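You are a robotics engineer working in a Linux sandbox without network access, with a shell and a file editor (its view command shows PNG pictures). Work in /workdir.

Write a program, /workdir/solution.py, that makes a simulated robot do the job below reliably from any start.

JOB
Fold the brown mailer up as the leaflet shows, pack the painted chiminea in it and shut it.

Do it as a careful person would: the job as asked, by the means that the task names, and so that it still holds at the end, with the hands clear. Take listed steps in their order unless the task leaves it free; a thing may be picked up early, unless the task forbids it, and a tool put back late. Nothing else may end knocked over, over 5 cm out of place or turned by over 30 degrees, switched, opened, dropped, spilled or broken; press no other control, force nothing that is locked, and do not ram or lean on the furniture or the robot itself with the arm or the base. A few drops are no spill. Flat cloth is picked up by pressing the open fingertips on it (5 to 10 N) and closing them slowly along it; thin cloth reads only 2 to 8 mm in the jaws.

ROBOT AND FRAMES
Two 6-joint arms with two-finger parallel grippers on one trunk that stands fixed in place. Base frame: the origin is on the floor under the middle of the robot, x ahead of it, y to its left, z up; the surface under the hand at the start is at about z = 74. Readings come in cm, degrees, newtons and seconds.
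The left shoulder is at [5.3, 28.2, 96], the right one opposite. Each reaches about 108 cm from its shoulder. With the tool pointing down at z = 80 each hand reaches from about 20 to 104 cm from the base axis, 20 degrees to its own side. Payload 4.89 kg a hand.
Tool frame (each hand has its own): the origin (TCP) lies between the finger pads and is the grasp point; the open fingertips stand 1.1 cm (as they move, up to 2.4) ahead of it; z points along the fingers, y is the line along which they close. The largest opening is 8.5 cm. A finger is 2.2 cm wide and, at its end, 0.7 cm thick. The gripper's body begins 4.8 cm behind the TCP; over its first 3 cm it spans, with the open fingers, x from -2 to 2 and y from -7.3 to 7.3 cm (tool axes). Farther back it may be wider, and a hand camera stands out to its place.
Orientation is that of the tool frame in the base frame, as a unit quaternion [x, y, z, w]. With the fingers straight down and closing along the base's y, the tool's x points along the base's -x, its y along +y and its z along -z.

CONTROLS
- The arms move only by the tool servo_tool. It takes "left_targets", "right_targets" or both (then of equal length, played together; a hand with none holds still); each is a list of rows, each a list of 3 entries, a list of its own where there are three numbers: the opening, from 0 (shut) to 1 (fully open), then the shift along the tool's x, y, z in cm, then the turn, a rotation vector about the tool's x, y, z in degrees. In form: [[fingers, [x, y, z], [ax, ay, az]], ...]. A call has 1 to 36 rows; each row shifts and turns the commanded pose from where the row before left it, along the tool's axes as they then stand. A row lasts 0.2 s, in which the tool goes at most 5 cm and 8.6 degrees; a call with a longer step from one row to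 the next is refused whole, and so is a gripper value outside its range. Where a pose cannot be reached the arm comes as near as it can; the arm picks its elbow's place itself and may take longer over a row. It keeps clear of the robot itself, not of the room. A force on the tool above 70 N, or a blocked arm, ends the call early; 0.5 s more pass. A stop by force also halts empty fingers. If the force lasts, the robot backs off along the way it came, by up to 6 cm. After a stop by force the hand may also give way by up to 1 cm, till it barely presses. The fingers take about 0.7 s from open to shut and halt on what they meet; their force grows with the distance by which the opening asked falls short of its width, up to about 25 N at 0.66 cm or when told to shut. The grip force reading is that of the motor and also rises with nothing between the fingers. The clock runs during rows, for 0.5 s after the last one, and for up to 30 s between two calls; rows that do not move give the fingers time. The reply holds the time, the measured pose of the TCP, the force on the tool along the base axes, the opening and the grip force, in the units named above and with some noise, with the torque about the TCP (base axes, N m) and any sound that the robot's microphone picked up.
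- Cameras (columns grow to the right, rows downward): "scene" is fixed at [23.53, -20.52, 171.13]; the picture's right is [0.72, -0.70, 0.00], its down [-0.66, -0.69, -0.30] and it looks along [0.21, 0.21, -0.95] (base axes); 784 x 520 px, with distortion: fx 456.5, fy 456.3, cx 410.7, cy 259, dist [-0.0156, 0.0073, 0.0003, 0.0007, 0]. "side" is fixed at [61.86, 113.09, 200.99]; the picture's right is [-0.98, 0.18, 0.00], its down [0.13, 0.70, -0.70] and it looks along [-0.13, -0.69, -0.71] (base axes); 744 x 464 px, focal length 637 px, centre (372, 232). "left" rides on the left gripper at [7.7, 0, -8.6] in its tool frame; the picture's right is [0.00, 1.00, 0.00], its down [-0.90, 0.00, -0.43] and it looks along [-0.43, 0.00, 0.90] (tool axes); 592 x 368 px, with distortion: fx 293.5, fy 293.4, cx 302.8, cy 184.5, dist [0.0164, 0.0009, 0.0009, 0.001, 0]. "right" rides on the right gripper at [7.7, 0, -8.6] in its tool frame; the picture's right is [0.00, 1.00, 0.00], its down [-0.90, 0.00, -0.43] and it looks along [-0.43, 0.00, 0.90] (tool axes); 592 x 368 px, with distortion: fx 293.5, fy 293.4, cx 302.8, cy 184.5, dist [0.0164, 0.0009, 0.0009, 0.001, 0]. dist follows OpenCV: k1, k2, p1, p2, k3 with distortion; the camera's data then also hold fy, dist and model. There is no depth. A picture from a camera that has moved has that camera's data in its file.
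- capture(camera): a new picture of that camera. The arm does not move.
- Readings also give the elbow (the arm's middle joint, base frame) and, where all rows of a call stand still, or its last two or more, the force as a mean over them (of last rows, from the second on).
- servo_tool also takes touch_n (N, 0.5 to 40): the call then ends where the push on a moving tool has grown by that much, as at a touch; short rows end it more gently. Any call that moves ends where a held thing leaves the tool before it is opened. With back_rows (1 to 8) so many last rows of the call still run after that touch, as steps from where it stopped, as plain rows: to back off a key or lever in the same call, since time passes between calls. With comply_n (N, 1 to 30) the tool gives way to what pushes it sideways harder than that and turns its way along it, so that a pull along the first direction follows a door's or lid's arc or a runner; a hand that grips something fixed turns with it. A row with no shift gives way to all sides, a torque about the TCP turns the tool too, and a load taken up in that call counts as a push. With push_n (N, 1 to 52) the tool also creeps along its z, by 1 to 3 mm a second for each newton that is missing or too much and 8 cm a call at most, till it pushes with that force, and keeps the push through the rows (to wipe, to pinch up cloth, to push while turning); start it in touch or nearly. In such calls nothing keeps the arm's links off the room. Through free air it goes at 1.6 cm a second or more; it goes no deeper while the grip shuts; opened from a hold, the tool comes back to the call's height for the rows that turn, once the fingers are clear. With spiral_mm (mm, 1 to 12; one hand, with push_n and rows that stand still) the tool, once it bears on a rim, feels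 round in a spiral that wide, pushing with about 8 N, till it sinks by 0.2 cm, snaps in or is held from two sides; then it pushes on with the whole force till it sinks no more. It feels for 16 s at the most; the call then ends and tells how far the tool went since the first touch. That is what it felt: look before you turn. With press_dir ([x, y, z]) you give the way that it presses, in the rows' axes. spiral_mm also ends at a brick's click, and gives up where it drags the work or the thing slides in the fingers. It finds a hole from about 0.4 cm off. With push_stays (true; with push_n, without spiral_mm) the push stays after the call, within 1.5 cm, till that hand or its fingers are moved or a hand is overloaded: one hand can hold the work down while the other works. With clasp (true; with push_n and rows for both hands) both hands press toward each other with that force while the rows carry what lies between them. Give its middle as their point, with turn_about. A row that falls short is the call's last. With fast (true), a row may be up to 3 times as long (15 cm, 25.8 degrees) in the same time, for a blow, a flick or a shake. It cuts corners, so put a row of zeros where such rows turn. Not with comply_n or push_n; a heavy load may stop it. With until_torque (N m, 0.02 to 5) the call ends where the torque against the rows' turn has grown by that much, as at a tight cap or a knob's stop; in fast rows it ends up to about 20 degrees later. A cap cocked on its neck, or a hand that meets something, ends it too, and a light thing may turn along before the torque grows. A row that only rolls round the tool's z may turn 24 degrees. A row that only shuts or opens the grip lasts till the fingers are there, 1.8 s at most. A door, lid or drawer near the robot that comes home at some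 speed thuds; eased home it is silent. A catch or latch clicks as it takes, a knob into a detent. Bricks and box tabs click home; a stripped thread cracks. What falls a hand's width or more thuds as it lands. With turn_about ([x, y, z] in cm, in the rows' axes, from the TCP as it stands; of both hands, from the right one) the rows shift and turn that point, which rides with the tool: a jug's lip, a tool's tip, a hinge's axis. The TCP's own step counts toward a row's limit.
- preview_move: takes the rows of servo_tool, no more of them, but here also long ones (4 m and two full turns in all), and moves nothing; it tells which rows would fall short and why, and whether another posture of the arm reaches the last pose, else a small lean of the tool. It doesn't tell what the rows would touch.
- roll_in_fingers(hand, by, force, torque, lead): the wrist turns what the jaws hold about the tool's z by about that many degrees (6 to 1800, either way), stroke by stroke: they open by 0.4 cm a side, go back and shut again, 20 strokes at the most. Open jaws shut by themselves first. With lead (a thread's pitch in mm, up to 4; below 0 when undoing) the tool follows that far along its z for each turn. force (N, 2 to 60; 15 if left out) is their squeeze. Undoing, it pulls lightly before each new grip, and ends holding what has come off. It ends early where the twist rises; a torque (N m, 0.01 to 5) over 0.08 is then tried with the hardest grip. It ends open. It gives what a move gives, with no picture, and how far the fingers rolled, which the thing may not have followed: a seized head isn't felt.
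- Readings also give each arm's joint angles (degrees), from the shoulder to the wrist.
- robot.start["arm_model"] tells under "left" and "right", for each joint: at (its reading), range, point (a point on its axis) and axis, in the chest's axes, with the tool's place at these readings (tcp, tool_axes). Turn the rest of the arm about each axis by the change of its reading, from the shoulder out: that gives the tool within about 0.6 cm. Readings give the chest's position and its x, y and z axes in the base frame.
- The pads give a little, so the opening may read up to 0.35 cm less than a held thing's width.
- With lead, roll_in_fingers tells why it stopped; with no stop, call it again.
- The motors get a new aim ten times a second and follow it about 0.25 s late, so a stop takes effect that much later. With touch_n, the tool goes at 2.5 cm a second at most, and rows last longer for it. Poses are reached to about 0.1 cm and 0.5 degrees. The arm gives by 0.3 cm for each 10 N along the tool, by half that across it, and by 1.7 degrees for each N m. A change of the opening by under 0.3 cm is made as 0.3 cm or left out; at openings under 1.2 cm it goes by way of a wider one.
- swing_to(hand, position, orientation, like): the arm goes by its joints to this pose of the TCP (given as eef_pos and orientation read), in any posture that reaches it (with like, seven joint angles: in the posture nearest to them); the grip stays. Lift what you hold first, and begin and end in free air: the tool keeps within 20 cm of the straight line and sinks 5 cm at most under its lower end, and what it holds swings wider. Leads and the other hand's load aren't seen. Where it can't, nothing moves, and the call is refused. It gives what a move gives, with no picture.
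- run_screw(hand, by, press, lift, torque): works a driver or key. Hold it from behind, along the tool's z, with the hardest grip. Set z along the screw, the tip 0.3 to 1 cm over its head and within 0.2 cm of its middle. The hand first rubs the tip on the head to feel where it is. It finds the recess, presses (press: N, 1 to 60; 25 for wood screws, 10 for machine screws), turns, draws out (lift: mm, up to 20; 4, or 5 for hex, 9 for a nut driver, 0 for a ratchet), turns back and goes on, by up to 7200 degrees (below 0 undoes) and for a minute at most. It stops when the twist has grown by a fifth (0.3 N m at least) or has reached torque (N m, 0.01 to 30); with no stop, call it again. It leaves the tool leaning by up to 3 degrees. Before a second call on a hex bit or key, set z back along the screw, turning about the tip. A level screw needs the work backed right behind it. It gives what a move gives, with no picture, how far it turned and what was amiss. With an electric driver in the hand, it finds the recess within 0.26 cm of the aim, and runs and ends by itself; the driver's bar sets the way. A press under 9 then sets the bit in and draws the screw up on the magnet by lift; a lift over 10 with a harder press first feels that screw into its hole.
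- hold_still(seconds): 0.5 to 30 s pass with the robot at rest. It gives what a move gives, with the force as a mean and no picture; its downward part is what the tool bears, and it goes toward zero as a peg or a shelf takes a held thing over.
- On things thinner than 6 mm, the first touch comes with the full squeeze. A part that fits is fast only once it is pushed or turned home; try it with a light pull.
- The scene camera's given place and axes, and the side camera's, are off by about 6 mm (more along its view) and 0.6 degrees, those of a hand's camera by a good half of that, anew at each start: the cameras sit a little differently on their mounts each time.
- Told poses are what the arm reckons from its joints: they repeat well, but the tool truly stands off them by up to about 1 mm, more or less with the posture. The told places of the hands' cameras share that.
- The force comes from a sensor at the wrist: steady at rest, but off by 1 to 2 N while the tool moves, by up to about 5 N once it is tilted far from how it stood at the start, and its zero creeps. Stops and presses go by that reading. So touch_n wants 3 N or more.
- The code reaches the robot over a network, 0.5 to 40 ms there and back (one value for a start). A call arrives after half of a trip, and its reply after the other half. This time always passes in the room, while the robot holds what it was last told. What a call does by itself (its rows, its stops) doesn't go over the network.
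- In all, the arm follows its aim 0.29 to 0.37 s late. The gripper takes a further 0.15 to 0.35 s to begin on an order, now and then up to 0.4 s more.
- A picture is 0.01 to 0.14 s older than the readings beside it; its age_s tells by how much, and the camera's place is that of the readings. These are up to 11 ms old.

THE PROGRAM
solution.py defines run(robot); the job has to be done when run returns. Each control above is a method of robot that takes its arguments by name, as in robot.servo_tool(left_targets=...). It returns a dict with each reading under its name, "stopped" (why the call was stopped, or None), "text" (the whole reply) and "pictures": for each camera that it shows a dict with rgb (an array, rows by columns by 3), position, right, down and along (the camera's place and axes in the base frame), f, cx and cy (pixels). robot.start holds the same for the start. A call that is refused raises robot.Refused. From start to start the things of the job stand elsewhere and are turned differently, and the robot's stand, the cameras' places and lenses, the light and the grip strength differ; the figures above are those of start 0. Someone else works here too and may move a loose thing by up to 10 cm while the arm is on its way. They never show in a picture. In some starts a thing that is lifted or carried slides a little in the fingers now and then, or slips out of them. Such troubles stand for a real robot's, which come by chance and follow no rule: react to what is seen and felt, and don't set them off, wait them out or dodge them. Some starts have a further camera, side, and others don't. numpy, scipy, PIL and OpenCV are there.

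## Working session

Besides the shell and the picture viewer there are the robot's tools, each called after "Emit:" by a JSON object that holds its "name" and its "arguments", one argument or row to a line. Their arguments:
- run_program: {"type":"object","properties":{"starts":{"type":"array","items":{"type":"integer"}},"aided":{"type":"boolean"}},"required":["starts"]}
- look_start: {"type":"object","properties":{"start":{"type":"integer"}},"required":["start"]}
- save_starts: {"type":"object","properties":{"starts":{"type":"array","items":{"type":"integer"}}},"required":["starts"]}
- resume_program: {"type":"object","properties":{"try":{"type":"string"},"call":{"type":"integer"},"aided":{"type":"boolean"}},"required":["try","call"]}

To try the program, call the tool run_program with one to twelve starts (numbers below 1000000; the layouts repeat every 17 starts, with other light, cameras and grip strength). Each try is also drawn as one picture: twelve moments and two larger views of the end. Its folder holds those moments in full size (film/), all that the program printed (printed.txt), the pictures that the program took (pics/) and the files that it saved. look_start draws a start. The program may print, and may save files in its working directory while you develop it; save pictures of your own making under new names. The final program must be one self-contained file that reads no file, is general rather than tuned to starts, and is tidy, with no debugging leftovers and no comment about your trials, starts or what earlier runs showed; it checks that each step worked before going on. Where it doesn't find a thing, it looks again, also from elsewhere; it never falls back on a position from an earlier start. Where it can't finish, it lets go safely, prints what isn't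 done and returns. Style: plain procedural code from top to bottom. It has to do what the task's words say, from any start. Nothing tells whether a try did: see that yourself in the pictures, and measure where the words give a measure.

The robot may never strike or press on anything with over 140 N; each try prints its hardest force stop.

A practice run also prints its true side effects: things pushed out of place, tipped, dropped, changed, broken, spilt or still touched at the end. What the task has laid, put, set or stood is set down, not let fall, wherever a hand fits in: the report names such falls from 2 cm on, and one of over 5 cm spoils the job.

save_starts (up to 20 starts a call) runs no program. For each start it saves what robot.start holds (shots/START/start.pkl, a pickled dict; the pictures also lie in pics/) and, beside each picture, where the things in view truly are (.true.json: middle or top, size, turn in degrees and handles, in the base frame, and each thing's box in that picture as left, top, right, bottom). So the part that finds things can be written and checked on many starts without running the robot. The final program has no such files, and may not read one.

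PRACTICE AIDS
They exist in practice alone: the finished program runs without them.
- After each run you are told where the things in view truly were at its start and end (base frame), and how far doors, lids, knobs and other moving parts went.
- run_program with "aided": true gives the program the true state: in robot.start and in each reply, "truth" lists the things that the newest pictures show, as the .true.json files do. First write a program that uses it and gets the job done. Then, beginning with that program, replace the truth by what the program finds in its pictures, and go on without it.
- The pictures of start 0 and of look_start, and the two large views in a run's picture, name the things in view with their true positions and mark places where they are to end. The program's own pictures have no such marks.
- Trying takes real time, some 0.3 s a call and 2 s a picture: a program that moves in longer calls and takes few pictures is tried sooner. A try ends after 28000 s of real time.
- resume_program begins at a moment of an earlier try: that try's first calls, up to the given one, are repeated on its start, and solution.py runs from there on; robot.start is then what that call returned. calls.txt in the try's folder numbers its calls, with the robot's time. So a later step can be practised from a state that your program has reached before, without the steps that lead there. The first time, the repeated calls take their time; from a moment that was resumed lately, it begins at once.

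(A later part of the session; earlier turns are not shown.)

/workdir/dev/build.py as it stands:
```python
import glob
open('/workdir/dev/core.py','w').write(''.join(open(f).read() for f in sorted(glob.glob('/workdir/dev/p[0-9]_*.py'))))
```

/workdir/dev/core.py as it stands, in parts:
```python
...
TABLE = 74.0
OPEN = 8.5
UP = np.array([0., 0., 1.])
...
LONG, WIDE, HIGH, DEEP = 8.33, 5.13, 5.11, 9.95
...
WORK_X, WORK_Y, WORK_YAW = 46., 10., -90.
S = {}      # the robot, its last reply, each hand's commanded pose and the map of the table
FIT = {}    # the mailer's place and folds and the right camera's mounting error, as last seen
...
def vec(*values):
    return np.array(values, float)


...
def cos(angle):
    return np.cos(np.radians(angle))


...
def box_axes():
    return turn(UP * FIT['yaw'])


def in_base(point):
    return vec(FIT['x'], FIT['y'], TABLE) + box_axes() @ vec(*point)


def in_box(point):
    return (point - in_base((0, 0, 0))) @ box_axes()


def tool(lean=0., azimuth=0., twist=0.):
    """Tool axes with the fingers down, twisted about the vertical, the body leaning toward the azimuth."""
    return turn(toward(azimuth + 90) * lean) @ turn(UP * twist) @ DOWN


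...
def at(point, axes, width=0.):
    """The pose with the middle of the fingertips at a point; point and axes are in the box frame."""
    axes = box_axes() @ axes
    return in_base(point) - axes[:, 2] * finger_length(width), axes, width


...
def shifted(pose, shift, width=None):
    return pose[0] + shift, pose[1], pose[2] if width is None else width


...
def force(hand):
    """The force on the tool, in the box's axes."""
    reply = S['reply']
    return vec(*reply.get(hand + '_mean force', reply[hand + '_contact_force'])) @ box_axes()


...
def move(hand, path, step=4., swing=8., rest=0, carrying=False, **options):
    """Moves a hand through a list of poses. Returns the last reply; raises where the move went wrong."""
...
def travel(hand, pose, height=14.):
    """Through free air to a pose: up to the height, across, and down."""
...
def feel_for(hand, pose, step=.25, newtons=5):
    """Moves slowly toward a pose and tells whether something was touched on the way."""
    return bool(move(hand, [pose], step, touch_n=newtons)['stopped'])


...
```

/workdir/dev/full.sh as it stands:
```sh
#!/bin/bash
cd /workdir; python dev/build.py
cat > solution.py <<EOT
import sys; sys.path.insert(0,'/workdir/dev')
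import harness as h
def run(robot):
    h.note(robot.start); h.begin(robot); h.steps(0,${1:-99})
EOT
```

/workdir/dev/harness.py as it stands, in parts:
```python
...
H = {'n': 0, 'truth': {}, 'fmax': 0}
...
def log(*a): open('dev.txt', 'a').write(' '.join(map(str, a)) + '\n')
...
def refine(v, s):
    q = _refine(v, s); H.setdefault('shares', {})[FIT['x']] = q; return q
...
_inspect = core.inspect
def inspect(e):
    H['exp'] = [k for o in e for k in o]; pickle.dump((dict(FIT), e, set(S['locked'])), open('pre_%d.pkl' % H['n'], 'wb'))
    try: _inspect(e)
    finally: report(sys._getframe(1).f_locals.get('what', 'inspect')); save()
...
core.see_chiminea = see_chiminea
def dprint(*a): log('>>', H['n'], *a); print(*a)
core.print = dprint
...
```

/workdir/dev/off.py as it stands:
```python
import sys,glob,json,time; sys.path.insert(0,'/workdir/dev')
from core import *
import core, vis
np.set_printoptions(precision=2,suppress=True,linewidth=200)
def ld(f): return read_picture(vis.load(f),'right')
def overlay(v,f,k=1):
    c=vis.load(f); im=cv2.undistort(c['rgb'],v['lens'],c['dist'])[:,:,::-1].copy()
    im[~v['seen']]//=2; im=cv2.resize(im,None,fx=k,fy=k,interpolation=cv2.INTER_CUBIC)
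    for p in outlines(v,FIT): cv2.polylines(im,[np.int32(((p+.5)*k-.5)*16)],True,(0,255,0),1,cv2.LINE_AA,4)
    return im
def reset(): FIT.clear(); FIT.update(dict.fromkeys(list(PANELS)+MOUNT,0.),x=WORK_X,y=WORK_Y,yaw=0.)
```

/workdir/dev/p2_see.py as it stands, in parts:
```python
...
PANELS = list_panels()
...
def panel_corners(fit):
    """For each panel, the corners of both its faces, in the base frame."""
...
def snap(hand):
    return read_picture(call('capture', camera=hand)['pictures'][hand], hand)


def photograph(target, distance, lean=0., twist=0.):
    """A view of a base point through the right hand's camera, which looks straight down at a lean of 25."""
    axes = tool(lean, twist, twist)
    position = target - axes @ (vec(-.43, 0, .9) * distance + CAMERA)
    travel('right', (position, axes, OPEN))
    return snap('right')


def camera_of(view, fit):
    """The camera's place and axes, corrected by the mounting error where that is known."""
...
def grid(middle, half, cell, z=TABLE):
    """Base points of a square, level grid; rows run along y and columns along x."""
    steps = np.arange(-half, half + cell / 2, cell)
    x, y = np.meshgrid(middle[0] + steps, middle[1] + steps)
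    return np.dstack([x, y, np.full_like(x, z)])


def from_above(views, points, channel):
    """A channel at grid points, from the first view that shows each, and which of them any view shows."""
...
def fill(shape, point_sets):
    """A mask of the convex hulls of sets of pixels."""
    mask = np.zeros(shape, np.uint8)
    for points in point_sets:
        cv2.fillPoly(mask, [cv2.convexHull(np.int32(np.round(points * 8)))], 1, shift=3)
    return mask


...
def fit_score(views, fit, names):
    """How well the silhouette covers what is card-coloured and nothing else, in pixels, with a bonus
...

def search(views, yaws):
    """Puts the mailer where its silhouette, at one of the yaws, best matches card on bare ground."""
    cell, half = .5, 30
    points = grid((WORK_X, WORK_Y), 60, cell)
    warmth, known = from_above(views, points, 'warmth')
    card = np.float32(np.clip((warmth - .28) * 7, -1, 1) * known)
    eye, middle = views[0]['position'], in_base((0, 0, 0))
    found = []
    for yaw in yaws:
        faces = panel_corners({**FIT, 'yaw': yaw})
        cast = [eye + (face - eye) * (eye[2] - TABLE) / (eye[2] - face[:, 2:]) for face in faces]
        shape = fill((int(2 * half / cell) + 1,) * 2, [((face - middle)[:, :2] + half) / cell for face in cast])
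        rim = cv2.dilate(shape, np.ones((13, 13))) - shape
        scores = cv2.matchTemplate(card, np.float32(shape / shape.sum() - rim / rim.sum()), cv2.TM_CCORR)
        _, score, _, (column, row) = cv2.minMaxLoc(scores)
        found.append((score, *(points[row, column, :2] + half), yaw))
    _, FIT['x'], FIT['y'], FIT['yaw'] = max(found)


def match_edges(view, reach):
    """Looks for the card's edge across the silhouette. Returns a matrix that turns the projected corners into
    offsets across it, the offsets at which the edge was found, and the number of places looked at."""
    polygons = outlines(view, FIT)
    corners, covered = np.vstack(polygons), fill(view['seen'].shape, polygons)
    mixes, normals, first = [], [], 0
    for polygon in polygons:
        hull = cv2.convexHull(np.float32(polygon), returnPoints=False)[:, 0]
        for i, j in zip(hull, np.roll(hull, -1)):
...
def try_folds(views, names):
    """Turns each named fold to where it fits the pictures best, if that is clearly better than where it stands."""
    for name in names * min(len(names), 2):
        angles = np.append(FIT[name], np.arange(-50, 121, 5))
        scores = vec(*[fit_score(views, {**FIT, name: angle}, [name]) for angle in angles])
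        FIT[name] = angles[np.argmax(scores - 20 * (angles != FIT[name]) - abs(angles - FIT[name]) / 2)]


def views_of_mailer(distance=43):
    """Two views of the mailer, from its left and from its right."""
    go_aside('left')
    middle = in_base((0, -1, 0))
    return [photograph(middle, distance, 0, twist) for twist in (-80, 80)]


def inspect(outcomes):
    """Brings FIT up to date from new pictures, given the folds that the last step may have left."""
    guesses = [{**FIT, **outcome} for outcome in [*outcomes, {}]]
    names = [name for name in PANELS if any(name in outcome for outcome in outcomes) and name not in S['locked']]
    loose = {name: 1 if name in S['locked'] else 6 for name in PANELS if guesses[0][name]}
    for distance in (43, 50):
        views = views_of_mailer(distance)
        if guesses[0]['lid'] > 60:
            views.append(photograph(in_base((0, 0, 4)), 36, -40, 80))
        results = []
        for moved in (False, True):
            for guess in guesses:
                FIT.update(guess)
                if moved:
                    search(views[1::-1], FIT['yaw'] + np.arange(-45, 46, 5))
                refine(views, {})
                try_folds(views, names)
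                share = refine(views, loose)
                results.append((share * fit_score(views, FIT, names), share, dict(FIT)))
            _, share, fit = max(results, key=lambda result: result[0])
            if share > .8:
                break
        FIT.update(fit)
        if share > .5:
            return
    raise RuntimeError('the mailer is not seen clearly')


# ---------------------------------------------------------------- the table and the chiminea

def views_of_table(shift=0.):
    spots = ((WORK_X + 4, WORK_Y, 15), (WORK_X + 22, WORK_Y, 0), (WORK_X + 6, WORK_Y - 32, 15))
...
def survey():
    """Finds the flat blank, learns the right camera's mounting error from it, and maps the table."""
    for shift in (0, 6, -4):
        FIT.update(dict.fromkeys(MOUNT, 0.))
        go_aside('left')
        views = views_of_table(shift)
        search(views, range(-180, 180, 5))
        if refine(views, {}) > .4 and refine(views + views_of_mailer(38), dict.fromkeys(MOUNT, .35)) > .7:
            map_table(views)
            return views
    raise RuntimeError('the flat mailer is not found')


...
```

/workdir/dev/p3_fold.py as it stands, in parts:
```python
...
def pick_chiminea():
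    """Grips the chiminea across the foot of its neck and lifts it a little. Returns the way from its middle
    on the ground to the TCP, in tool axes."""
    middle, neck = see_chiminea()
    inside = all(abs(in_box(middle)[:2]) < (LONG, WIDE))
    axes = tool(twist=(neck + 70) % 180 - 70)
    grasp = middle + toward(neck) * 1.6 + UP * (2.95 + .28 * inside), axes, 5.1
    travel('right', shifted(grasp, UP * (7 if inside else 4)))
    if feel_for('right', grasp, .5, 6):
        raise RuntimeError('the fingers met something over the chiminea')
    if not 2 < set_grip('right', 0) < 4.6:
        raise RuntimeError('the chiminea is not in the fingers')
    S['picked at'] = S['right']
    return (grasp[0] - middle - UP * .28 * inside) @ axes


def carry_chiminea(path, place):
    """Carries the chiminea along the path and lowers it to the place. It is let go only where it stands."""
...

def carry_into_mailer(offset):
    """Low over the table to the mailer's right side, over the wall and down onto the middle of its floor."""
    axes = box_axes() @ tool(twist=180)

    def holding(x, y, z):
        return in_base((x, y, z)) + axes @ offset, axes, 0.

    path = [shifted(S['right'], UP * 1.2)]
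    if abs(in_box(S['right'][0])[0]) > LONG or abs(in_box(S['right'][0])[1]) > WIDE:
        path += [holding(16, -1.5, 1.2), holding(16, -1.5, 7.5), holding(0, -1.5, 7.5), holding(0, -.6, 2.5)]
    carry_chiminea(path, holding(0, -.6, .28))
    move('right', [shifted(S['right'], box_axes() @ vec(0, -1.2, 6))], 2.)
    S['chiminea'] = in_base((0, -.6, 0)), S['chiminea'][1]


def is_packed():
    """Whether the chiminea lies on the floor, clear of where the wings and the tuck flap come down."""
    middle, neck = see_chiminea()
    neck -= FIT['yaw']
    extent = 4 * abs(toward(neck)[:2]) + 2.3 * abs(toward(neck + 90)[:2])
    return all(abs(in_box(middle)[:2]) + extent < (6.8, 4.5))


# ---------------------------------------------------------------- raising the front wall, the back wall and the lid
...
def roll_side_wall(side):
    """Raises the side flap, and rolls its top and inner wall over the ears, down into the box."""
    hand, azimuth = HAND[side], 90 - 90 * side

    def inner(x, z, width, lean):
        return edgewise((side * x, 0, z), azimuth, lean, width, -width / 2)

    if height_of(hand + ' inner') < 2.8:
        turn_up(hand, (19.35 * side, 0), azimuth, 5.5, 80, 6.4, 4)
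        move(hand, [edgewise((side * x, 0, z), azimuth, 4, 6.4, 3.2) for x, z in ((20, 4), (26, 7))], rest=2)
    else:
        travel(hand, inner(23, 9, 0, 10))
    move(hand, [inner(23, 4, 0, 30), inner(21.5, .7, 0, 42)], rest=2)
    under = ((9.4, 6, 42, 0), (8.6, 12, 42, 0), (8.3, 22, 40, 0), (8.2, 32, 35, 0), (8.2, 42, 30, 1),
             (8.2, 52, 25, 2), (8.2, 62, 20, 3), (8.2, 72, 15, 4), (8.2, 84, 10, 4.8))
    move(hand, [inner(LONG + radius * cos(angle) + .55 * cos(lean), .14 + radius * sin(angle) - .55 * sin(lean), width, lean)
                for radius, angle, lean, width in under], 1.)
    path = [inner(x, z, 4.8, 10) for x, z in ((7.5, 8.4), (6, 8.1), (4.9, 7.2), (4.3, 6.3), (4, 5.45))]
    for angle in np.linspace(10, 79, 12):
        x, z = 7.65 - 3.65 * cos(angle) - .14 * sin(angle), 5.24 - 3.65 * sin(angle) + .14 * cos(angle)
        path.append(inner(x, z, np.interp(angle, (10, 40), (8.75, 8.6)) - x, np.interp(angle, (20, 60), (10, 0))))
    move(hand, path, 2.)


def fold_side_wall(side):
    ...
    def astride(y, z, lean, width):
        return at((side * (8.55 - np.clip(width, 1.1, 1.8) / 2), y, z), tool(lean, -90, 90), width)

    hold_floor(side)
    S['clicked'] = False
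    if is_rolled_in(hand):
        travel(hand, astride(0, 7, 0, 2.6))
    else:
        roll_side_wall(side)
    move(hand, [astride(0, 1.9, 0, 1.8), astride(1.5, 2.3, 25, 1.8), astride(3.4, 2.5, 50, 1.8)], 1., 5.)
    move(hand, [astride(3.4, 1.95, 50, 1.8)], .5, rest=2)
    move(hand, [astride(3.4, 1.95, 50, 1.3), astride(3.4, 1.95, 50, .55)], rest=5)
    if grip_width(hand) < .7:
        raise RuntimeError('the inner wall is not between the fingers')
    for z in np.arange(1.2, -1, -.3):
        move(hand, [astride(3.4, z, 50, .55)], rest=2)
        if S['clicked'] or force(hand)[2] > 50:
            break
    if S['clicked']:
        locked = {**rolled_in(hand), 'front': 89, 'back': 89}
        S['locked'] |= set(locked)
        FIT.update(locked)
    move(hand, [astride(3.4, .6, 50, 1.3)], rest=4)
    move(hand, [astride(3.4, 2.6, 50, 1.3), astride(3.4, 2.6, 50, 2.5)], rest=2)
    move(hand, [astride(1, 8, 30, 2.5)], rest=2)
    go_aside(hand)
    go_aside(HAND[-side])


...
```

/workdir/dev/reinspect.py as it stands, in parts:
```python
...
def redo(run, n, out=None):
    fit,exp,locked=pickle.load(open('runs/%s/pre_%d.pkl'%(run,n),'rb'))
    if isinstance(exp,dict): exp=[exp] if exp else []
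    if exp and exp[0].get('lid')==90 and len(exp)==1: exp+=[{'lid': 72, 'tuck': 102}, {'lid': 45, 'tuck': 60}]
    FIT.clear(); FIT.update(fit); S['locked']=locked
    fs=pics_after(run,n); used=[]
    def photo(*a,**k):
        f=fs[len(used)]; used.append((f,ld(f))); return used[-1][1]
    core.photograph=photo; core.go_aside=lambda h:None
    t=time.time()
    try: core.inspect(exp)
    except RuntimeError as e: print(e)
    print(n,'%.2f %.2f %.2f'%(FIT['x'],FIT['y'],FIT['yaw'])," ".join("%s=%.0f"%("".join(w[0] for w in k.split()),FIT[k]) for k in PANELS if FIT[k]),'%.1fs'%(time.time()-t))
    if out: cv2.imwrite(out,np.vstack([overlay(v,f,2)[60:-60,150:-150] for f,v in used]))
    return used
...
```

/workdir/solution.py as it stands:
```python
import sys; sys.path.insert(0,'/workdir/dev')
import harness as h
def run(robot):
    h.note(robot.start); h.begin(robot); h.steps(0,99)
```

```bash
cd /workdir && python - <<'EOF'
p='dev/p2_see.py'; s=open(p).read()
old=s[s.index('def search('):s.index('def match_edges')]
new='''def search(views, places, reach):
    """Puts the mailer where its silhouette best matches card on bare ground, within reach of one of
    the places (x, y, yaw)."""
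    cell, half = .5, 30
    points = grid((WORK_X, WORK_Y), 60, cell)
    warmth, known = from_above(views, points, 'warmth')
    card = np.float32(np.clip((warmth - .28) * 7, -1, 1) * known)
    eye, found = views[0]['position'], []
    for x, y, yaw in places:
        faces = panel_corners({**FIT, 'x': x, 'y': y, 'yaw': yaw})
        cast = [eye + (face - eye) * (eye[2] - TABLE) / (eye[2] - face[:, 2:]) for face in faces]
        shape = fill((int(2 * half / cell) + 1,) * 2, [(face[:, :2] - (x, y) + half) / cell for face in cast])
        rim = cv2.dilate(shape, np.ones((13, 13))) - shape
        scores = cv2.matchTemplate(card, np.float32(shape / shape.sum() - rim / rim.sum()), cv2.TM_CCORR)
        middles = points[:len(scores), :len(scores), :2] + half
        scores[abs(middles - (x, y)).max(axis=2) > reach] = -9
        found.append((scores.max(), *middles.reshape(-1, 2)[scores.argmax()], yaw))
    _, FIT['x'], FIT['y'], FIT['yaw'] = max(found)


'''
s=s.replace(old,new)
s=s.replace("search(views, range(-180, 180, 5))","search(views, [(WORK_X, WORK_Y, yaw) for yaw in range(-180, 180, 5)], 40)")
old=s[s.index('def inspect('):s.index('# ---------------------------------------------------------------- the table and the chiminea')]
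new='''def inspect(outcomes):
    """Brings FIT up to date from new pictures, given the folds that the last step may have left."""
    guesses = [{**FIT, **outcome} for outcome in [*outcomes, {}]]
    names = [name for name in PANELS if any(name in outcome for outcome in outcomes) and name not in S['locked']]
    loose = {name: 1 if name in S['locked'] else 6 for name in PANELS if guesses[0][name]}
    for distance in (43, 50, 56):
        place = {name: FIT[name] for name in ('x', 'y', 'yaw')}
        around = [vec(*place.values()) + (x, y, yaw) for x in (-9, 0, 9) for y in (-9, 0, 9) for yaw in range(-42, 43, 7)]
        views = views_of_mailer(distance)
        if guesses[0]['lid'] > 60:
            views.append(photograph(in_base((0, 0, 4)), 36, -40, 80))
        results = []
        for searched in (None, views[1], views[0]):
            for guess in guesses:
                FIT.update(guess, **place)
                if searched:
                    search([searched], around, 6.5)
                refine(views, {})
                try_folds(views, names)
                share = refine(views, loose)
                results.append((share * fit_score(views, FIT, names), share, dict(FIT)))
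            _, share, fit = max(results, key=lambda result: result[0])
            if share > .8:
                break
        FIT.update(fit if share > .55 else {**guesses[-1], **place})
        if share > .55 and np.hypot(FIT['x'] - place['x'], FIT['y'] - place['y']) < 5:
            return
    raise RuntimeError('the mailer is not seen clearly')


'''
s=s.replace(old,new)
s=s.replace('''    travel('right', (position, axes, OPEN))
    return snap('right')''','''    try:
        travel('right', (position, axes, OPEN))
    except RuntimeError as error:
        print('Looking from short of the planned place: %s' % error)
    return snap('right')''')
open(p,'w').write(s)

p='dev/p3_fold.py'; s=open(p).read()
s=s.replace('''    travel('right', shifted(grasp, UP * (7 if inside else 4)))
    if feel_for('right', grasp, .5, 6):''','''    travel('right', shifted(grasp, UP * 7))
    seen = find_chiminea([snap('right')])
    if not seen or np.linalg.norm(seen[0] - middle) > 1 or cos(seen[1] - neck) < cos(12):
        raise RuntimeError('the chiminea no longer lies where it was seen')
    if feel_for('right', grasp, .5, 6):''')
old=s[s.index('def carry_into_mailer'):s.index('def is_packed')]
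new='''def carry_into_mailer(offset):
    """Low over the table round to the mailer's side, over the wall and down onto the middle of its floor."""
    axes = box_axes() @ tool(twist=180)

    def holding(x, y, z):
        return in_base((x, y, z)) + axes @ offset, axes, 0.

    x, y, _ = in_box(S['chiminea'][0])
    side = np.copysign(1, x)
    path = [shifted(S['right'], UP * 1.2)]
    if y > 3 and abs(x) < 23 and max(abs(x) - LONG, y - WIDE) > 0:
        path.append(shifted(path[0], box_axes() @ vec(23 * side - x, 0, 0)))
        x = 23 * side
    if abs(x) > 16:
        path += [holding(np.clip(x, -23, 23), min(y, -1.5), 1.2), holding(16 * side, -1.5, 1.2)]
    if max(abs(x) - LONG, abs(y) - WIDE) > 0:
        path += [shifted(path[-1], UP * 6.3), holding(0, -1.5, 7.5), holding(0, -.6, 2.5)]
    carry_chiminea(path, holding(0, -.6, .28))
    move('right', [shifted(S['right'], box_axes() @ vec(0, -1.2, 6))], 2.)
    S['chiminea'] = in_base((0, -.6, 0)), S['chiminea'][1]


'''
s=s.replace(old,new)
s=s.replace('''    for angle in np.linspace(10, 79, 12):''','''    for angle in np.linspace(10, 66, 10):''')
s=s.replace('''        return at((side * (8.55 - np.clip(width, 1.1, 1.8) / 2), y, z), tool(lean, -90, 90), width)''','''        return at((side * (8.55 - max(width, 1.1) / 2), y, z), tool(lean, -90, 90), width)''')
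s=s.replace('''    move(hand, [astride(0, 1.9, 0, 1.8), astride(1.5, 2.3, 25, 1.8), astride(3.4, 2.5, 50, 1.8)], 1., 5.)
    move(hand, [astride(3.4, 1.95, 50, 1.8)], .5, rest=2)''','''    move(hand, [astride(0, 2.1, 0, 2.6), astride(1.7, 2.7, 25, 2.6), astride(3.4, 3.1, 50, 2.6)], 1., 5.)
    move(hand, [astride(3.4, 2.9, 50, 2.2), astride(3.4, 2.6, 50, 1.8)], rest=2)
    move(hand, [astride(3.4, 1.95, 50, 1.8)], .5, rest=2)''')
s=s.replace("if S['clicked'] or force(hand)[2] > 50:","if S['clicked'] or force(hand)[2] > 56:").replace("for z in np.arange(1.2, -1, -.3):","for z in np.arange(1.2, -1.3, -.3):")
s=s.replace('''    move(hand, [astride(3.4, 2.6, 50, 1.3), astride(3.4, 2.6, 50, 2.5)], rest=2)
    move(hand, [astride(1, 8, 30, 2.5)], rest=2)''','''    move(hand, [astride(3.4, 2.6, 50, 1.3), shifted(astride(3.4, 2.6, 50, 1.5), 0, 2.5)], rest=2)
    move(hand, [shifted(astride(1, 8, 30, 1.5), 0, 2.5)], rest=2)''')
open(p,'w').write(s)
p='dev/harness.py'; s=open(p).read()
s=s.replace("def dprint","""_find = core.find_chiminea
def find_chiminea(v):
    r = _find(v); t = H['truth'].get('painted chiminea')
    if sys._getframe(1).f_code.co_name == 'pick_chiminea': log('   hover', H['n'], *(((vec(*t['centre']) - r[0])[:2], round((t['yaw'] + 90 - r[1] + 180) % 360 - 180)) if r and t else (r,)))
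    return r
core.find_chiminea = find_chiminea
def dprint""")
open(p,'w').write(s)
EOF
python dev/build.py; ls runs/071_start39/pre_28*; python dev/reinspect.py 071_start39 288 2>&1 | tail -3
```

```text
runs/071_start39/pre_287.pkl
    fit,exp,locked=pickle.load(open('runs/%s/pre_%d.pkl'%(run,n),'rb'))
                               ~~~~^^^^^^^^^^^^^^^^^^^^^^^^^^^^^^^^^^^
FileNotFoundError: [Errno 2] No such file or directory: 'runs/071_start39/pre_288.pkl'
```

```bash
cd /workdir && sed -i 's/except RuntimeError as e: print(e)/except (RuntimeError,IndexError) as e: print(e)/' dev/reinspect.py; python dev/reinspect.py 071_start39 287 2>&1 | tail -3; python dev/reinspect.py 069 414; dev/full.sh
```

```text
list index out of range
287 34.27 23.64 -102.07 f=90 b=89 l=-22 t=5 rfe=95 rbe=99 ro=90 rt=91 ri=88 lfe=95 lbe=94 lo=90 lt=91 li=88 1.1s
414 47.01 10.15 -91.15 f=92 b=90 l=70 t=105 rfe=96 rbe=97 rw=98 ro=90 rt=91 ri=88 lfe=90 lbe=96 lw=97 lo=90 lt=91 li=88 3.3s
```

Emit:
{"name": "run_program", "arguments": {
  "starts": [40,41,42,43,44,45],
  "aided": true
}}

```text
start 40: the program ran to its end; ended at 897 s after 369 calls; force stops 0; side effects: none; picture: runs/072_start40/film.png
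truly, at the start (base frame, cm): brown mailer middle [50.1, 11.3, 74.1], turned -40.0 degrees; painted chiminea middle [55.4, -24.9, 75.3], turned 173.0 degrees; brown mailer inside top [50.3, 11.6, 74.3], turned -40.0 degrees; brown mailer tuck flap middle [64.6, 28.4, 74.1], turned to -0.0 degrees (shut 90.0, open 0.0); brown mailer lid middle [59.9, 22.9, 74.1], turned to -0.0 degrees (shut 90.0, open 0.0); brown mailer right lid wing middle [66.9, 17.1, 74.1], turned to 0.0 degrees (shut 90.0, open 0.0); brown mailer left lid wing middle [53.1, 28.8, 74.1], turned to 0.0 degrees (shut 90.0, open 0.0); brown mailer right inner wall middle [62.7, 0.6, 74.1], turned to 0.0 degrees (shut 90.0, open 0.0); mailer leaflet middle [84.7, 11.9, 87.3], turned -90.0 degrees; brown mailer right front ear middle [52.9, -1.1, 74.1], turned to -0.0 degrees (shut 90.0, open 0.0); brown mailer right wall top middle [60.6, 2.4, 74.1], turned to -0.0 degrees (shut 90.0, open 0.0); brown mailer back wall middle [55.1, 17.2, 74.1], turned to -0.0 degrees (shut 90.0, open 0.0); brown mailer right outer wall middle [58.4, 4.3, 74.1], turned to -0.0 degrees (shut 90.0, open 0.0); brown mailer right back ear middle [62.7, 10.5, 74.1], turned to 0.0 degrees (shut 90.0, open 0.0); brown mailer left back ear middle [47.2, 23.7, 74.1], turned to 0.0 degrees (shut 90.0, open 0.0); drive roller middle [58.1, -44.5, 76.2], turned 179.0 degrees
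truly, at the end (base frame, cm): brown mailer middle [46.9, 10.2, 74.1], turned -89.0 degrees; painted chiminea middle [45.7, 10.2, 75.6], turned -178.0 degrees; brown mailer inside top [47.3, 10.2, 74.3], turned -89.0 degrees; cap block middle [40.0, -38.0, 75.5], turned -90.0 degrees; brown mailer right wall top middle [47.0, 2.2, 79.3], turned to 88.1 degrees (shut 90.0, open 0.0); brown mailer right front ear middle [44.1, 2.1, 76.6], turned to 89.4 degrees (shut 90.0, open 0.0); brown mailer right outer wall middle [47.0, 1.8, 76.7], turned to 89.4 degrees (shut 90.0, open 0.0); brown mailer right inner wall middle [47.0, 2.5, 76.8], turned to 91.1 degrees (shut 90.0, open 0.0); brown mailer right lid wing middle [47.0, 3.1, 77.3], turned to 94.0 degrees (shut 90.0, open 0.0); brown mailer right back ear middle [49.9, 2.2, 76.5], turned to 89.4 degrees (shut 90.0, open 0.0); spacer block middle [40.0, -44.0, 75.8], turned -90.0 degrees; idle roller middle [51.1, -43.5, 76.2], turned -179.0 degrees; brown mailer left wall top middle [46.8, 18.2, 79.2], turned to 90.8 degrees (shut 90.0, open 0.0); brown mailer left outer wall middle [46.8, 18.5, 76.7], turned to 89.4 degrees (shut 90.0, open 0.0); brown mailer left front ear middle [43.9, 18.1, 76.6], turned to 89.4 degrees (shut 90.0, open 0.0); brown mailer left inner wall middle [46.8, 17.8, 76.8], turned to 88.4 degrees (shut 90.0, open 0.0)
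truly, parts that move: brown mailer tuck flap turns from 90 (shut) to 0 (open) degrees: -0 at the start, -37.3 to 113.8 on the way, 88.7 at the end; brown mailer lid turns from 90 (shut) to 0 (open) degrees: -0 at the start, -45.6 to 90.8 on the way, 90.8 at the end; brown mailer right lid wing turns from 90 (shut) to 0 (open) degrees: 0 at the start, -9.5 to 166.9 on the way, 94 at the end; brown mailer left lid wing turns from 90 (shut) to 0 (open) degrees: 0 at the start, 0 to 166.8 on the way, 94.2 at the end; brown mailer right inner wall turns from 90 (shut) to 0 (open) degrees: 0 at the start, 0 to 139.2 on the way, 91.1 at the end; brown mailer right front ear turns from 90 (shut) to 0 (open) degrees: -0 at the start, -74.4 to 166.8 on the way, 89.4 at the end; brown mailer right wall top turns from 90 (shut) to 0 (open) degrees: -0 at the start, -0.2 to 90.4 on the way, 88.1 at the end; brown mailer back wall turns from 90 (shut) to 0 (open) degrees: -0 at the start, -0.2 to 162.9 on the way, 90.9 at the end

start 41: the program ran to its end; ended at 953 s after 389 calls; force stops 0; side effects: none; picture: runs/072_start41/film.png
truly, at the start (base frame, cm): brown mailer middle [39.3, 5.3, 74.1], turned -108.0 degrees; painted chiminea middle [50.2, -14.9, 75.3], turned -27.0 degrees; brown mailer inside top [39.6, 5.2, 74.3], turned -108.0 degrees; mailer leaflet middle [74.1, 21.5, 87.3], turned -74.0 degrees; brown mailer left inner wall middle [44.3, 21.1, 74.1], turned to -0.0 degrees (shut 90.0, open 0.0); brown mailer left lid wing middle [56.6, 9.3, 74.1], turned to 0.0 degrees (shut 90.0, open 0.0); brown mailer left back ear middle [49.6, 12.8, 74.1], turned to 0.0 degrees (shut 90.0, open 0.0); brown mailer left wall top middle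 [43.4, 18.5, 74.1], turned to -0.0 degrees (shut 90.0, open 0.0); brown mailer left outer wall middle [42.6, 15.7, 74.1], turned to -0.0 degrees (shut 90.0, open 0.0); drive roller middle [53.1, -49.5, 76.2], turned 179.0 degrees; roller rest middle [49.5, -48.5, 74.6], turned -90.0 degrees; brown mailer right lid wing middle [51.1, -7.9, 74.1], turned to 0.0 degrees (shut 90.0, open 0.0); idle roller middle [46.1, -48.5, 76.2], turned -179.0 degrees; brown mailer lid middle [53.8, 0.7, 74.1], turned to -0.0 degrees (shut 90.0, open 0.0); brown mailer left front ear middle [35.1, 17.4, 74.1], turned to -0.0 degrees (shut 90.0, open 0.0); brown mailer tuck flap middle [60.6, -1.5, 74.1], turned to -0.0 degrees (shut 90.0, open 0.0)
truly, at the end (base frame, cm): brown mailer middle [46.0, 10.3, 74.1], turned -90.0 degrees; painted chiminea middle [44.6, 10.1, 75.6], turned 3.0 degrees; brown mailer inside top [46.4, 10.3, 74.3], turned -90.0 degrees; brown mailer right wall top middle [46.0, 2.2, 79.3], turned to 86.4 degrees (shut 90.0, open 0.0); brown mailer right outer wall middle [46.0, 1.9, 76.7], turned to 89.4 degrees (shut 90.0, open 0.0); brown mailer right front ear middle [43.1, 2.3, 76.6], turned to 89.4 degrees (shut 90.0, open 0.0); brown mailer right inner wall middle [46.0, 2.6, 76.8], turned to 92.8 degrees (shut 90.0, open 0.0); brown mailer right lid wing middle [46.1, 3.2, 77.3], turned to 94.4 degrees (shut 90.0, open 0.0); brown mailer right back ear middle [48.9, 2.2, 76.5], turned to 89.4 degrees (shut 90.0, open 0.0); cap block middle [35.0, -43.0, 75.5], turned -90.0 degrees; brown mailer left wall top middle [46.0, 18.3, 79.2], turned to 92.0 degrees (shut 90.0, open 0.0); brown mailer left outer wall middle [46.0, 18.6, 76.7], turned to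 89.4 degrees (shut 90.0, open 0.0); brown mailer left front ear middle [43.1, 18.3, 76.6], turned to 89.4 degrees (shut 90.0, open 0.0); brown mailer left inner wall middle [46.0, 17.9, 76.8], turned to 87.2 degrees (shut 90.0, open 0.0); brown mailer left lid wing middle [46.1, 17.3, 77.3], turned to 95.3 degrees (shut 90.0, open 0.0); brown mailer lid middle [46.1, 10.3, 79.1], turned to 90.8 degrees (shut 90.0, open 0.0)
truly, parts that move: brown mailer left inner wall turns from 90 (shut) to 0 (open) degrees: -0 at the start, -0 to 140.8 on the way, 87.2 at the end; brown mailer left lid wing turns from 90 (shut) to 0 (open) degrees: 0 at the start, 0 to 169 on the way, 95.3 at the end; brown mailer left back ear turns from 90 (shut) to 0 (open) degrees: 0 at the start, -78.8 to 163.4 on the way, 89.4 at the end; brown mailer left wall top turns from 90 (shut) to 0 (open) degrees: -0 at the start, -0.3 to 94.4 on the way, 92 at the end; brown mailer left outer wall turns from 90 (shut) to 0 (open) degrees: -0 at the start, -0 to 90.6 on the way, 89.4 at the end; brown mailer right lid wing turns from 90 (shut) to 0 (open) degrees: 0 at the start, -10.4 to 167.2 on the way, 94.4 at the end; brown mailer lid turns from 90 (shut) to 0 (open) degrees: -0 at the start, -45.9 to 90.8 on the way, 90.8 at the end; brown mailer left front ear turns from 90 (shut) to 0 (open) degrees: -0 at the start, -74.2 to 172 on the way, 89.4 at the end

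start 42: the program ran to its end; ended at 932 s after 385 calls; force stops 0; side effects: none; picture: runs/072_start42/film.png
truly, at the start (base frame, cm): brown mailer middle [53.1, 23.5, 74.1], turned -144.0 degrees; painted chiminea middle [46.2, -10.8, 75.3], turned -42.0 degrees; brown mailer inside top [53.3, 23.2, 74.3], turned -144.0 degrees; brown mailer right lid wing middle [54.7, 5.8, 74.1], turned to 0.0 degrees (shut 90.0, open 0.0); brown mailer tuck flap middle [66.1, 5.3, 74.1], turned to -0.0 degrees (shut 90.0, open 0.0); brown mailer lid middle [62.0, 11.1, 74.1], turned to -0.0 degrees (shut 90.0, open 0.0); brown mailer right back ear middle [49.2, 11.4, 74.1], turned to 0.0 degrees (shut 90.0, open 0.0); brown mailer back wall middle [57.6, 17.2, 74.1], turned to -0.0 degrees (shut 90.0, open 0.0); brown mailer right wall top middle [41.9, 15.5, 74.1], turned to -0.0 degrees (shut 90.0, open 0.0); brown mailer right outer wall middle [44.2, 17.2, 74.1], turned to -0.0 degrees (shut 90.0, open 0.0); brown mailer right inner wall middle [39.6, 13.9, 74.1], turned to 0.0 degrees (shut 90.0, open 0.0); brown mailer left lid wing middle [69.4, 16.3, 74.1], turned to 0.0 degrees (shut 90.0, open 0.0); brown mailer left front ear middle [57.0, 35.6, 74.1], turned to -0.0 degrees (shut 90.0, open 0.0); brown mailer left back ear middle [65.8, 23.3, 74.1], turned to 0.0 degrees (shut 90.0, open 0.0); brown mailer left inner wall middle [66.6, 33.2, 74.1], turned to -0.0 degrees (shut 90.0, open 0.0); cap block middle [45.0, -33.0, 75.5], turned -90.0 degrees
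truly, at the end (base frame, cm): brown mailer middle [46.4, 10.1, 74.1], turned -91.0 degrees; painted chiminea middle [45.0, 10.1, 75.6], turned 1.0 degrees; brown mailer inside top [46.8, 10.1, 74.3], turned -91.0 degrees; cap block middle [45.0, -33.0, 75.5], turned -90.0 degrees; brown mailer right wall top middle [46.4, 2.1, 79.3], turned to 89.6 degrees (shut 90.0, open 0.0); spacer block middle [45.0, -39.0, 75.8], turned -90.0 degrees; brown mailer right outer wall middle [46.4, 1.7, 76.7], turned to 89.4 degrees (shut 90.0, open 0.0); brown mailer right front ear middle [43.4, 2.1, 76.6], turned to 89.4 degrees (shut 90.0, open 0.0); brown mailer right inner wall middle [46.4, 2.4, 76.8], turned to 89.6 degrees (shut 90.0, open 0.0); brown mailer right lid wing middle [46.4, 3.0, 77.2], turned to 93.4 degrees (shut 90.0, open 0.0); brown mailer right back ear middle [49.3, 2.0, 76.5], turned to 89.4 degrees (shut 90.0, open 0.0); idle roller middle [56.1, -38.5, 76.2], turned -179.0 degrees; brown mailer left wall top middle [46.5, 18.1, 79.3], turned to 89.4 degrees (shut 90.0, open 0.0); bearing block middle [45.0, -45.0, 75.5], turned -90.0 degrees; roller rest middle [59.5, -38.5, 74.6], turned -90.0 degrees; brown mailer left outer wall middle [46.5, 18.4, 76.7], turned to 89.4 degrees (shut 90.0, open 0.0)
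truly, parts that move: brown mailer right lid wing turns from 90 (shut) to 0 (open) degrees: 0 at the start, -10.2 to 166 on the way, 93.4 at the end; brown mailer tuck flap turns from 90 (shut) to 0 (open) degrees: -0 at the start, -36.7 to 110.6 on the way, 88 at the end; brown mailer lid turns from 90 (shut) to 0 (open) degrees: -0 at the start, -45.9 to 91.5 on the way, 91.5 at the end; brown mailer right back ear turns from 90 (shut) to 0 (open) degrees: 0 at the start, -78.3 to 166.4 on the way, 89.4 at the end; brown mailer back wall turns from 90 (shut) to 0 (open) degrees: -0 at the start, -0.1 to 162.5 on the way, 90.9 at the end; brown mailer right wall top turns from 90 (shut) to 0 (open) degrees: -0 at the start, -0 to 91.6 on the way, 89.6 at the end; brown mailer right outer wall turns from 90 (shut) to 0 (open) degrees: -0 at the start, -0.2 to 90.6 on the way, 89.4 at the end; brown mailer right inner wall turns from 90 (shut) to 0 (open) degrees: 0 at the start, 0 to 137.6 on the way, 89.6 at the end
Looking from short of the planned place: the right hand was stopped: out of reach
Looking from short of the planned place: the right hand was stopped: out of reach

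start 43: the program ran to its end; ended at 991 s after 399 calls; force stops 0; side effects: none; picture: runs/072_start43/film.png
truly, at the start (base frame, cm): brown mailer middle [40.4, 19.4, 74.1], turned 6.0 degrees; painted chiminea middle [40.8, -7.1, 75.3], turned -54.0 degrees; brown mailer inside top [40.4, 19.8, 74.3], turned 6.0 degrees; brown mailer right lid wing middle [47.8, 35.6, 74.1], turned to 0.0 degrees (shut 90.0, open 0.0); mailer leaflet middle [71.6, 10.5, 87.3], turned -84.0 degrees; brown mailer tuck flap middle [38.1, 41.7, 74.1], turned to -0.0 degrees (shut 90.0, open 0.0); brown mailer right back ear middle [49.8, 28.0, 74.1], turned to 0.0 degrees (shut 90.0, open 0.0); brown mailer lid middle [38.9, 34.6, 74.1], turned to -0.0 degrees (shut 90.0, open 0.0); brown mailer back wall middle [39.6, 27.1, 74.1], turned to -0.0 degrees (shut 90.0, open 0.0); brown mailer right inner wall middle [56.9, 21.1, 74.1], turned to 0.0 degrees (shut 90.0, open 0.0); brown mailer right wall top middle [54.1, 20.8, 74.1], turned to -0.0 degrees (shut 90.0, open 0.0); brown mailer right outer wall middle [51.3, 20.5, 74.1], turned to -0.0 degrees (shut 90.0, open 0.0); brown mailer right front ear middle [51.3, 12.9, 74.1], turned to -0.0 degrees (shut 90.0, open 0.0); brown mailer front wall middle [41.2, 11.8, 74.1], turned to 0.0 degrees (shut 90.0, open 0.0); brown mailer left lid wing middle [29.9, 33.7, 74.1], turned to 0.0 degrees (shut 90.0, open 0.0)
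truly, at the end (base frame, cm): brown mailer middle [46.8, 10.3, 74.1], turned -91.0 degrees; painted chiminea middle [45.8, 10.2, 75.6], turned 0.0 degrees; brown mailer inside top [47.2, 10.3, 74.3], turned -91.0 degrees; brown mailer right wall top middle [46.7, 2.3, 79.2], turned to 92.5 degrees (shut 90.0, open 0.0); brown mailer right outer wall middle [46.7, 2.0, 76.7], turned to 89.5 degrees (shut 90.0, open 0.0); brown mailer right front ear middle [43.8, 2.3, 76.6], turned to 89.4 degrees (shut 90.0, open 0.0); brown mailer right inner wall middle [46.7, 2.7, 76.8], turned to 86.7 degrees (shut 90.0, open 0.0); cap block middle [30.0, -38.0, 75.5], turned -90.0 degrees; brown mailer right lid wing middle [46.8, 3.2, 77.2], turned to 93.5 degrees (shut 90.0, open 0.0); brown mailer right back ear middle [49.6, 2.3, 76.5], turned to 89.4 degrees (shut 90.0, open 0.0); idle roller middle [41.1, -43.5, 76.2], turned -179.0 degrees; drive roller middle [48.1, -44.5, 76.2], turned 179.0 degrees; roller rest middle [44.5, -43.5, 74.6], turned -90.0 degrees; brown mailer left wall top middle [46.9, 18.3, 79.3], turned to 89.7 degrees (shut 90.0, open 0.0); spacer block middle [30.0, -44.0, 75.8], turned -90.0 degrees; brown mailer left outer wall middle [46.9, 18.7, 76.7], turned to 89.4 degrees (shut 90.0, open 0.0)
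truly, parts that move: brown mailer right lid wing turns from 90 (shut) to 0 (open) degrees: 0 at the start, -9.1 to 165.7 on the way, 93.5 at the end; brown mailer tuck flap turns from 90 (shut) to 0 (open) degrees: -0 at the start, -37.2 to 110.5 on the way, 88 at the end; brown mailer right back ear turns from 90 (shut) to 0 (open) degrees: 0 at the start, -78.8 to 167.6 on the way, 89.4 at the end; brown mailer lid turns from 90 (shut) to 0 (open) degrees: -0 at the start, -45.7 to 91.5 on the way, 91.5 at the end; brown mailer back wall turns from 90 (shut) to 0 (open) degrees: -0 at the start, -0.2 to 162.9 on the way, 90.9 at the end; brown mailer right inner wall turns from 90 (shut) to 0 (open) degrees: 0 at the start, 0 to 139.3 on the way, 86.7 at the end; brown mailer right wall top turns from 90 (shut) to 0 (open) degrees: -0 at the start, -0.2 to 94.7 on the way, 92.5 at the end; brown mailer right outer wall turns from 90 (shut) to 0 (open) degrees: -0 at the start, -0.2 to 90.6 on the way, 89.5 at the end

start 44: the program ran to its end; ended at 983 s after 404 calls; force stops 0; side effects: none; picture: runs/072_start44/film.png
truly, at the start (base frame, cm): brown mailer middle [35.9, 14.7, 74.1], turned -66.0 degrees; painted chiminea middle [47.3, -5.3, 75.3], turned -75.0 degrees; brown mailer inside top [36.2, 14.8, 74.3], turned -66.0 degrees; mailer leaflet middle [69.2, 4.7, 87.3], turned -103.0 degrees; brown mailer right inner wall middle [42.5, -0.5, 74.1], turned to 0.0 degrees (shut 90.0, open 0.0); brown mailer right wall top middle [41.4, 2.0, 74.1], turned to -0.0 degrees (shut 90.0, open 0.0); brown mailer right back ear middle [46.9, 8.3, 74.1], turned to 0.0 degrees (shut 90.0, open 0.0); brown mailer right outer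 wall middle [40.2, 4.7, 74.1], turned to -0.0 degrees (shut 90.0, open 0.0); brown mailer right lid wing middle [53.5, 12.5, 74.1], turned to 0.0 degrees (shut 90.0, open 0.0); brown mailer right front ear middle [33.0, 2.3, 74.1], turned to -0.0 degrees (shut 90.0, open 0.0); brown mailer left lid wing middle [46.3, 29.1, 74.1], turned to 0.0 degrees (shut 90.0, open 0.0); brown mailer tuck flap middle [56.4, 23.6, 74.1], turned to -0.0 degrees (shut 90.0, open 0.0); brown mailer back wall middle [42.9, 17.8, 74.1], turned to -0.0 degrees (shut 90.0, open 0.0); brown mailer lid middle [49.8, 20.8, 74.1], turned to -0.0 degrees (shut 90.0, open 0.0); brown mailer left back ear middle [38.7, 27.1, 74.1], turned to 0.0 degrees (shut 90.0, open 0.0); brown mailer front wall middle [28.8, 11.6, 74.1], turned to 0.0 degrees (shut 90.0, open 0.0)
truly, at the end (base frame, cm): brown mailer middle [46.3, 10.1, 74.1], turned -91.0 degrees; painted chiminea middle [45.1, 10.1, 75.6], turned -1.0 degrees; brown mailer inside top [46.7, 10.1, 74.3], turned -91.0 degrees; brown mailer right wall top middle [46.2, 2.1, 79.3], turned to 90.0 degrees (shut 90.0, open 0.0); brown mailer right outer wall middle [46.1, 1.8, 76.7], turned to 89.4 degrees (shut 90.0, open 0.0); brown mailer right front ear middle [43.2, 2.2, 76.6], turned to 89.4 degrees (shut 90.0, open 0.0); brown mailer right inner wall middle [46.2, 2.5, 76.8], turned to 89.2 degrees (shut 90.0, open 0.0); brown mailer right lid wing middle [46.2, 3.1, 77.2], turned to 93.4 degrees (shut 90.0, open 0.0); brown mailer right back ear middle [49.0, 2.1, 76.5], turned to 89.4 degrees (shut 90.0, open 0.0); brown mailer left wall top middle [46.4, 18.2, 79.3], turned to 89.4 degrees (shut 90.0, open 0.0); cap block middle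 [30.0, -43.0, 75.5], turned -90.0 degrees; brown mailer left outer wall middle [46.4, 18.5, 76.7], turned to 89.4 degrees (shut 90.0, open 0.0); brown mailer left front ear middle [43.5, 18.2, 76.6], turned to 89.4 degrees (shut 90.0, open 0.0); brown mailer left inner wall middle [46.4, 17.8, 76.8], turned to 89.8 degrees (shut 90.0, open 0.0); brown mailer lid middle [46.4, 10.1, 79.0], turned to 91.5 degrees (shut 90.0, open 0.0); brown mailer left lid wing middle [46.5, 17.2, 77.2], turned to 95.4 degrees (shut 90.0, open 0.0)
truly, parts that move: brown mailer right inner wall turns from 90 (shut) to 0 (open) degrees: 0 at the start, 0 to 139.4 on the way, 89.2 at the end; brown mailer right wall top turns from 90 (shut) to 0 (open) degrees: -0 at the start, -0.4 to 92 on the way, 90 at the end; brown mailer right back ear turns from 90 (shut) to 0 (open) degrees: 0 at the start, -76 to 165.9 on the way, 89.4 at the end; brown mailer right outer wall turns from 90 (shut) to 0 (open) degrees: -0 at the start, -0.2 to 90.6 on the way, 89.4 at the end; brown mailer right lid wing turns from 90 (shut) to 0 (open) degrees: 0 at the start, -9.8 to 165.6 on the way, 93.4 at the end; brown mailer right front ear turns from 90 (shut) to 0 (open) degrees: -0 at the start, -74.9 to 170.4 on the way, 89.4 at the end; brown mailer left lid wing turns from 90 (shut) to 0 (open) degrees: 0 at the start, 0 to 169.1 on the way, 95.4 at the end; brown mailer tuck flap turns from 90 (shut) to 0 (open) degrees: -0 at the start, -36.8 to 111.1 on the way, 88 at the end

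start 45: the program ran to its end; ended at 931 s after 386 calls; force stops 0; side effects: none; picture: runs/072_start45/film.png
truly, at the start (base frame, cm): brown mailer middle [42.9, 8.1, 74.1], turned -54.0 degrees; painted chiminea middle [44.6, -29.4, 75.3], turned -59.0 degrees; brown mailer inside top [43.2, 8.3, 74.3], turned -54.0 degrees; mailer leaflet middle [77.1, 8.2, 87.3], turned -94.0 degrees; brown mailer tuck flap middle [60.9, 21.3, 74.1], turned to -0.0 degrees (shut 90.0, open 0.0); brown mailer lid middle [55.2, 17.1, 74.1], turned to -0.0 degrees (shut 90.0, open 0.0); brown mailer left lid wing middle [49.9, 24.4, 74.1], turned to 0.0 degrees (shut 90.0, open 0.0); brown mailer right lid wing middle [60.6, 9.9, 74.1], turned to 0.0 degrees (shut 90.0, open 0.0); drive roller middle [53.1, -49.5, 76.2], turned 179.0 degrees; brown mailer right inner wall middle [52.7, -5.3, 74.1], turned to 0.0 degrees (shut 90.0, open 0.0); brown mailer back wall middle [49.1, 12.6, 74.1], turned to -0.0 degrees (shut 90.0, open 0.0); brown mailer left back ear middle [42.9, 20.8, 74.1], turned to 0.0 degrees (shut 90.0, open 0.0); brown mailer right wall top middle [51.1, -3.1, 74.1], turned to -0.0 degrees (shut 90.0, open 0.0); brown mailer right back ear middle [55.0, 4.3, 74.1], turned to 0.0 degrees (shut 90.0, open 0.0); roller rest middle [49.5, -48.5, 74.6], turned -90.0 degrees; idle roller middle [46.1, -48.5, 76.2], turned -179.0 degrees
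truly, at the end (base frame, cm): brown mailer middle [46.6, 10.1, 74.1], turned -91.0 degrees; painted chiminea middle [45.3, 9.9, 75.6], turned -1.0 degrees; brown mailer inside top [47.0, 10.1, 74.3], turned -91.0 degrees; brown mailer right wall top middle [46.5, 2.1, 79.3], turned to 88.1 degrees (shut 90.0, open 0.0); brown mailer right outer wall middle [46.4, 1.8, 76.7], turned to 89.4 degrees (shut 90.0, open 0.0); brown mailer right front ear middle [43.5, 2.2, 76.6], turned to 89.4 degrees (shut 90.0, open 0.0); brown mailer right inner wall middle [46.5, 2.5, 76.8], turned to 91.0 degrees (shut 90.0, open 0.0); brown mailer right lid wing middle [46.5, 3.1, 77.2], turned to 94.7 degrees (shut 90.0, open 0.0); brown mailer right back ear middle [49.3, 2.1, 76.5], turned to 89.4 degrees (shut 90.0, open 0.0); cap block middle [35.0, -43.0, 75.5], turned -90.0 degrees; brown mailer left wall top middle [46.8, 18.2, 79.2], turned to 91.3 degrees (shut 90.0, open 0.0); brown mailer left outer wall middle [46.8, 18.5, 76.7], turned to 89.4 degrees (shut 90.0, open 0.0); brown mailer left front ear middle [43.8, 18.2, 76.6], turned to 89.4 degrees (shut 90.0, open 0.0); brown mailer left inner wall middle [46.8, 17.8, 76.8], turned to 87.9 degrees (shut 90.0, open 0.0); brown mailer left lid wing middle [46.8, 17.2, 77.2], turned to 94.1 degrees (shut 90.0, open 0.0); brown mailer left back ear middle [49.6, 18.1, 76.5], turned to 89.4 degrees (shut 90.0, open 0.0)
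truly, parts that move: brown mailer tuck flap turns from 90 (shut) to 0 (open) degrees: -0 at the start, -37.4 to 114.1 on the way, 88 at the end; brown mailer lid turns from 90 (shut) to 0 (open) degrees: -0 at the start, -45.7 to 91.5 on the way, 91.5 at the end; brown mailer left lid wing turns from 90 (shut) to 0 (open) degrees: 0 at the start, 0 to 166.8 on the way, 94.1 at the end; brown mailer right lid wing turns from 90 (shut) to 0 (open) degrees: 0 at the start, -9.5 to 167.8 on the way, 94.7 at the end; brown mailer right inner wall turns from 90 (shut) to 0 (open) degrees: 0 at the start, 0 to 133.8 on the way, 91 at the end; brown mailer back wall turns from 90 (shut) to 0 (open) degrees: -0 at the start, -0.2 to 162.6 on the way, 91.1 at the end; brown mailer left back ear turns from 90 (shut) to 0 (open) degrees: 0 at the start, -78.8 to 167.2 on the way, 89.4 at the end; brown mailer right wall top turns from 90 (shut) to 0 (open) degrees: -0 at the start, -0 to 91.8 on the way, 88.1 at the end
```

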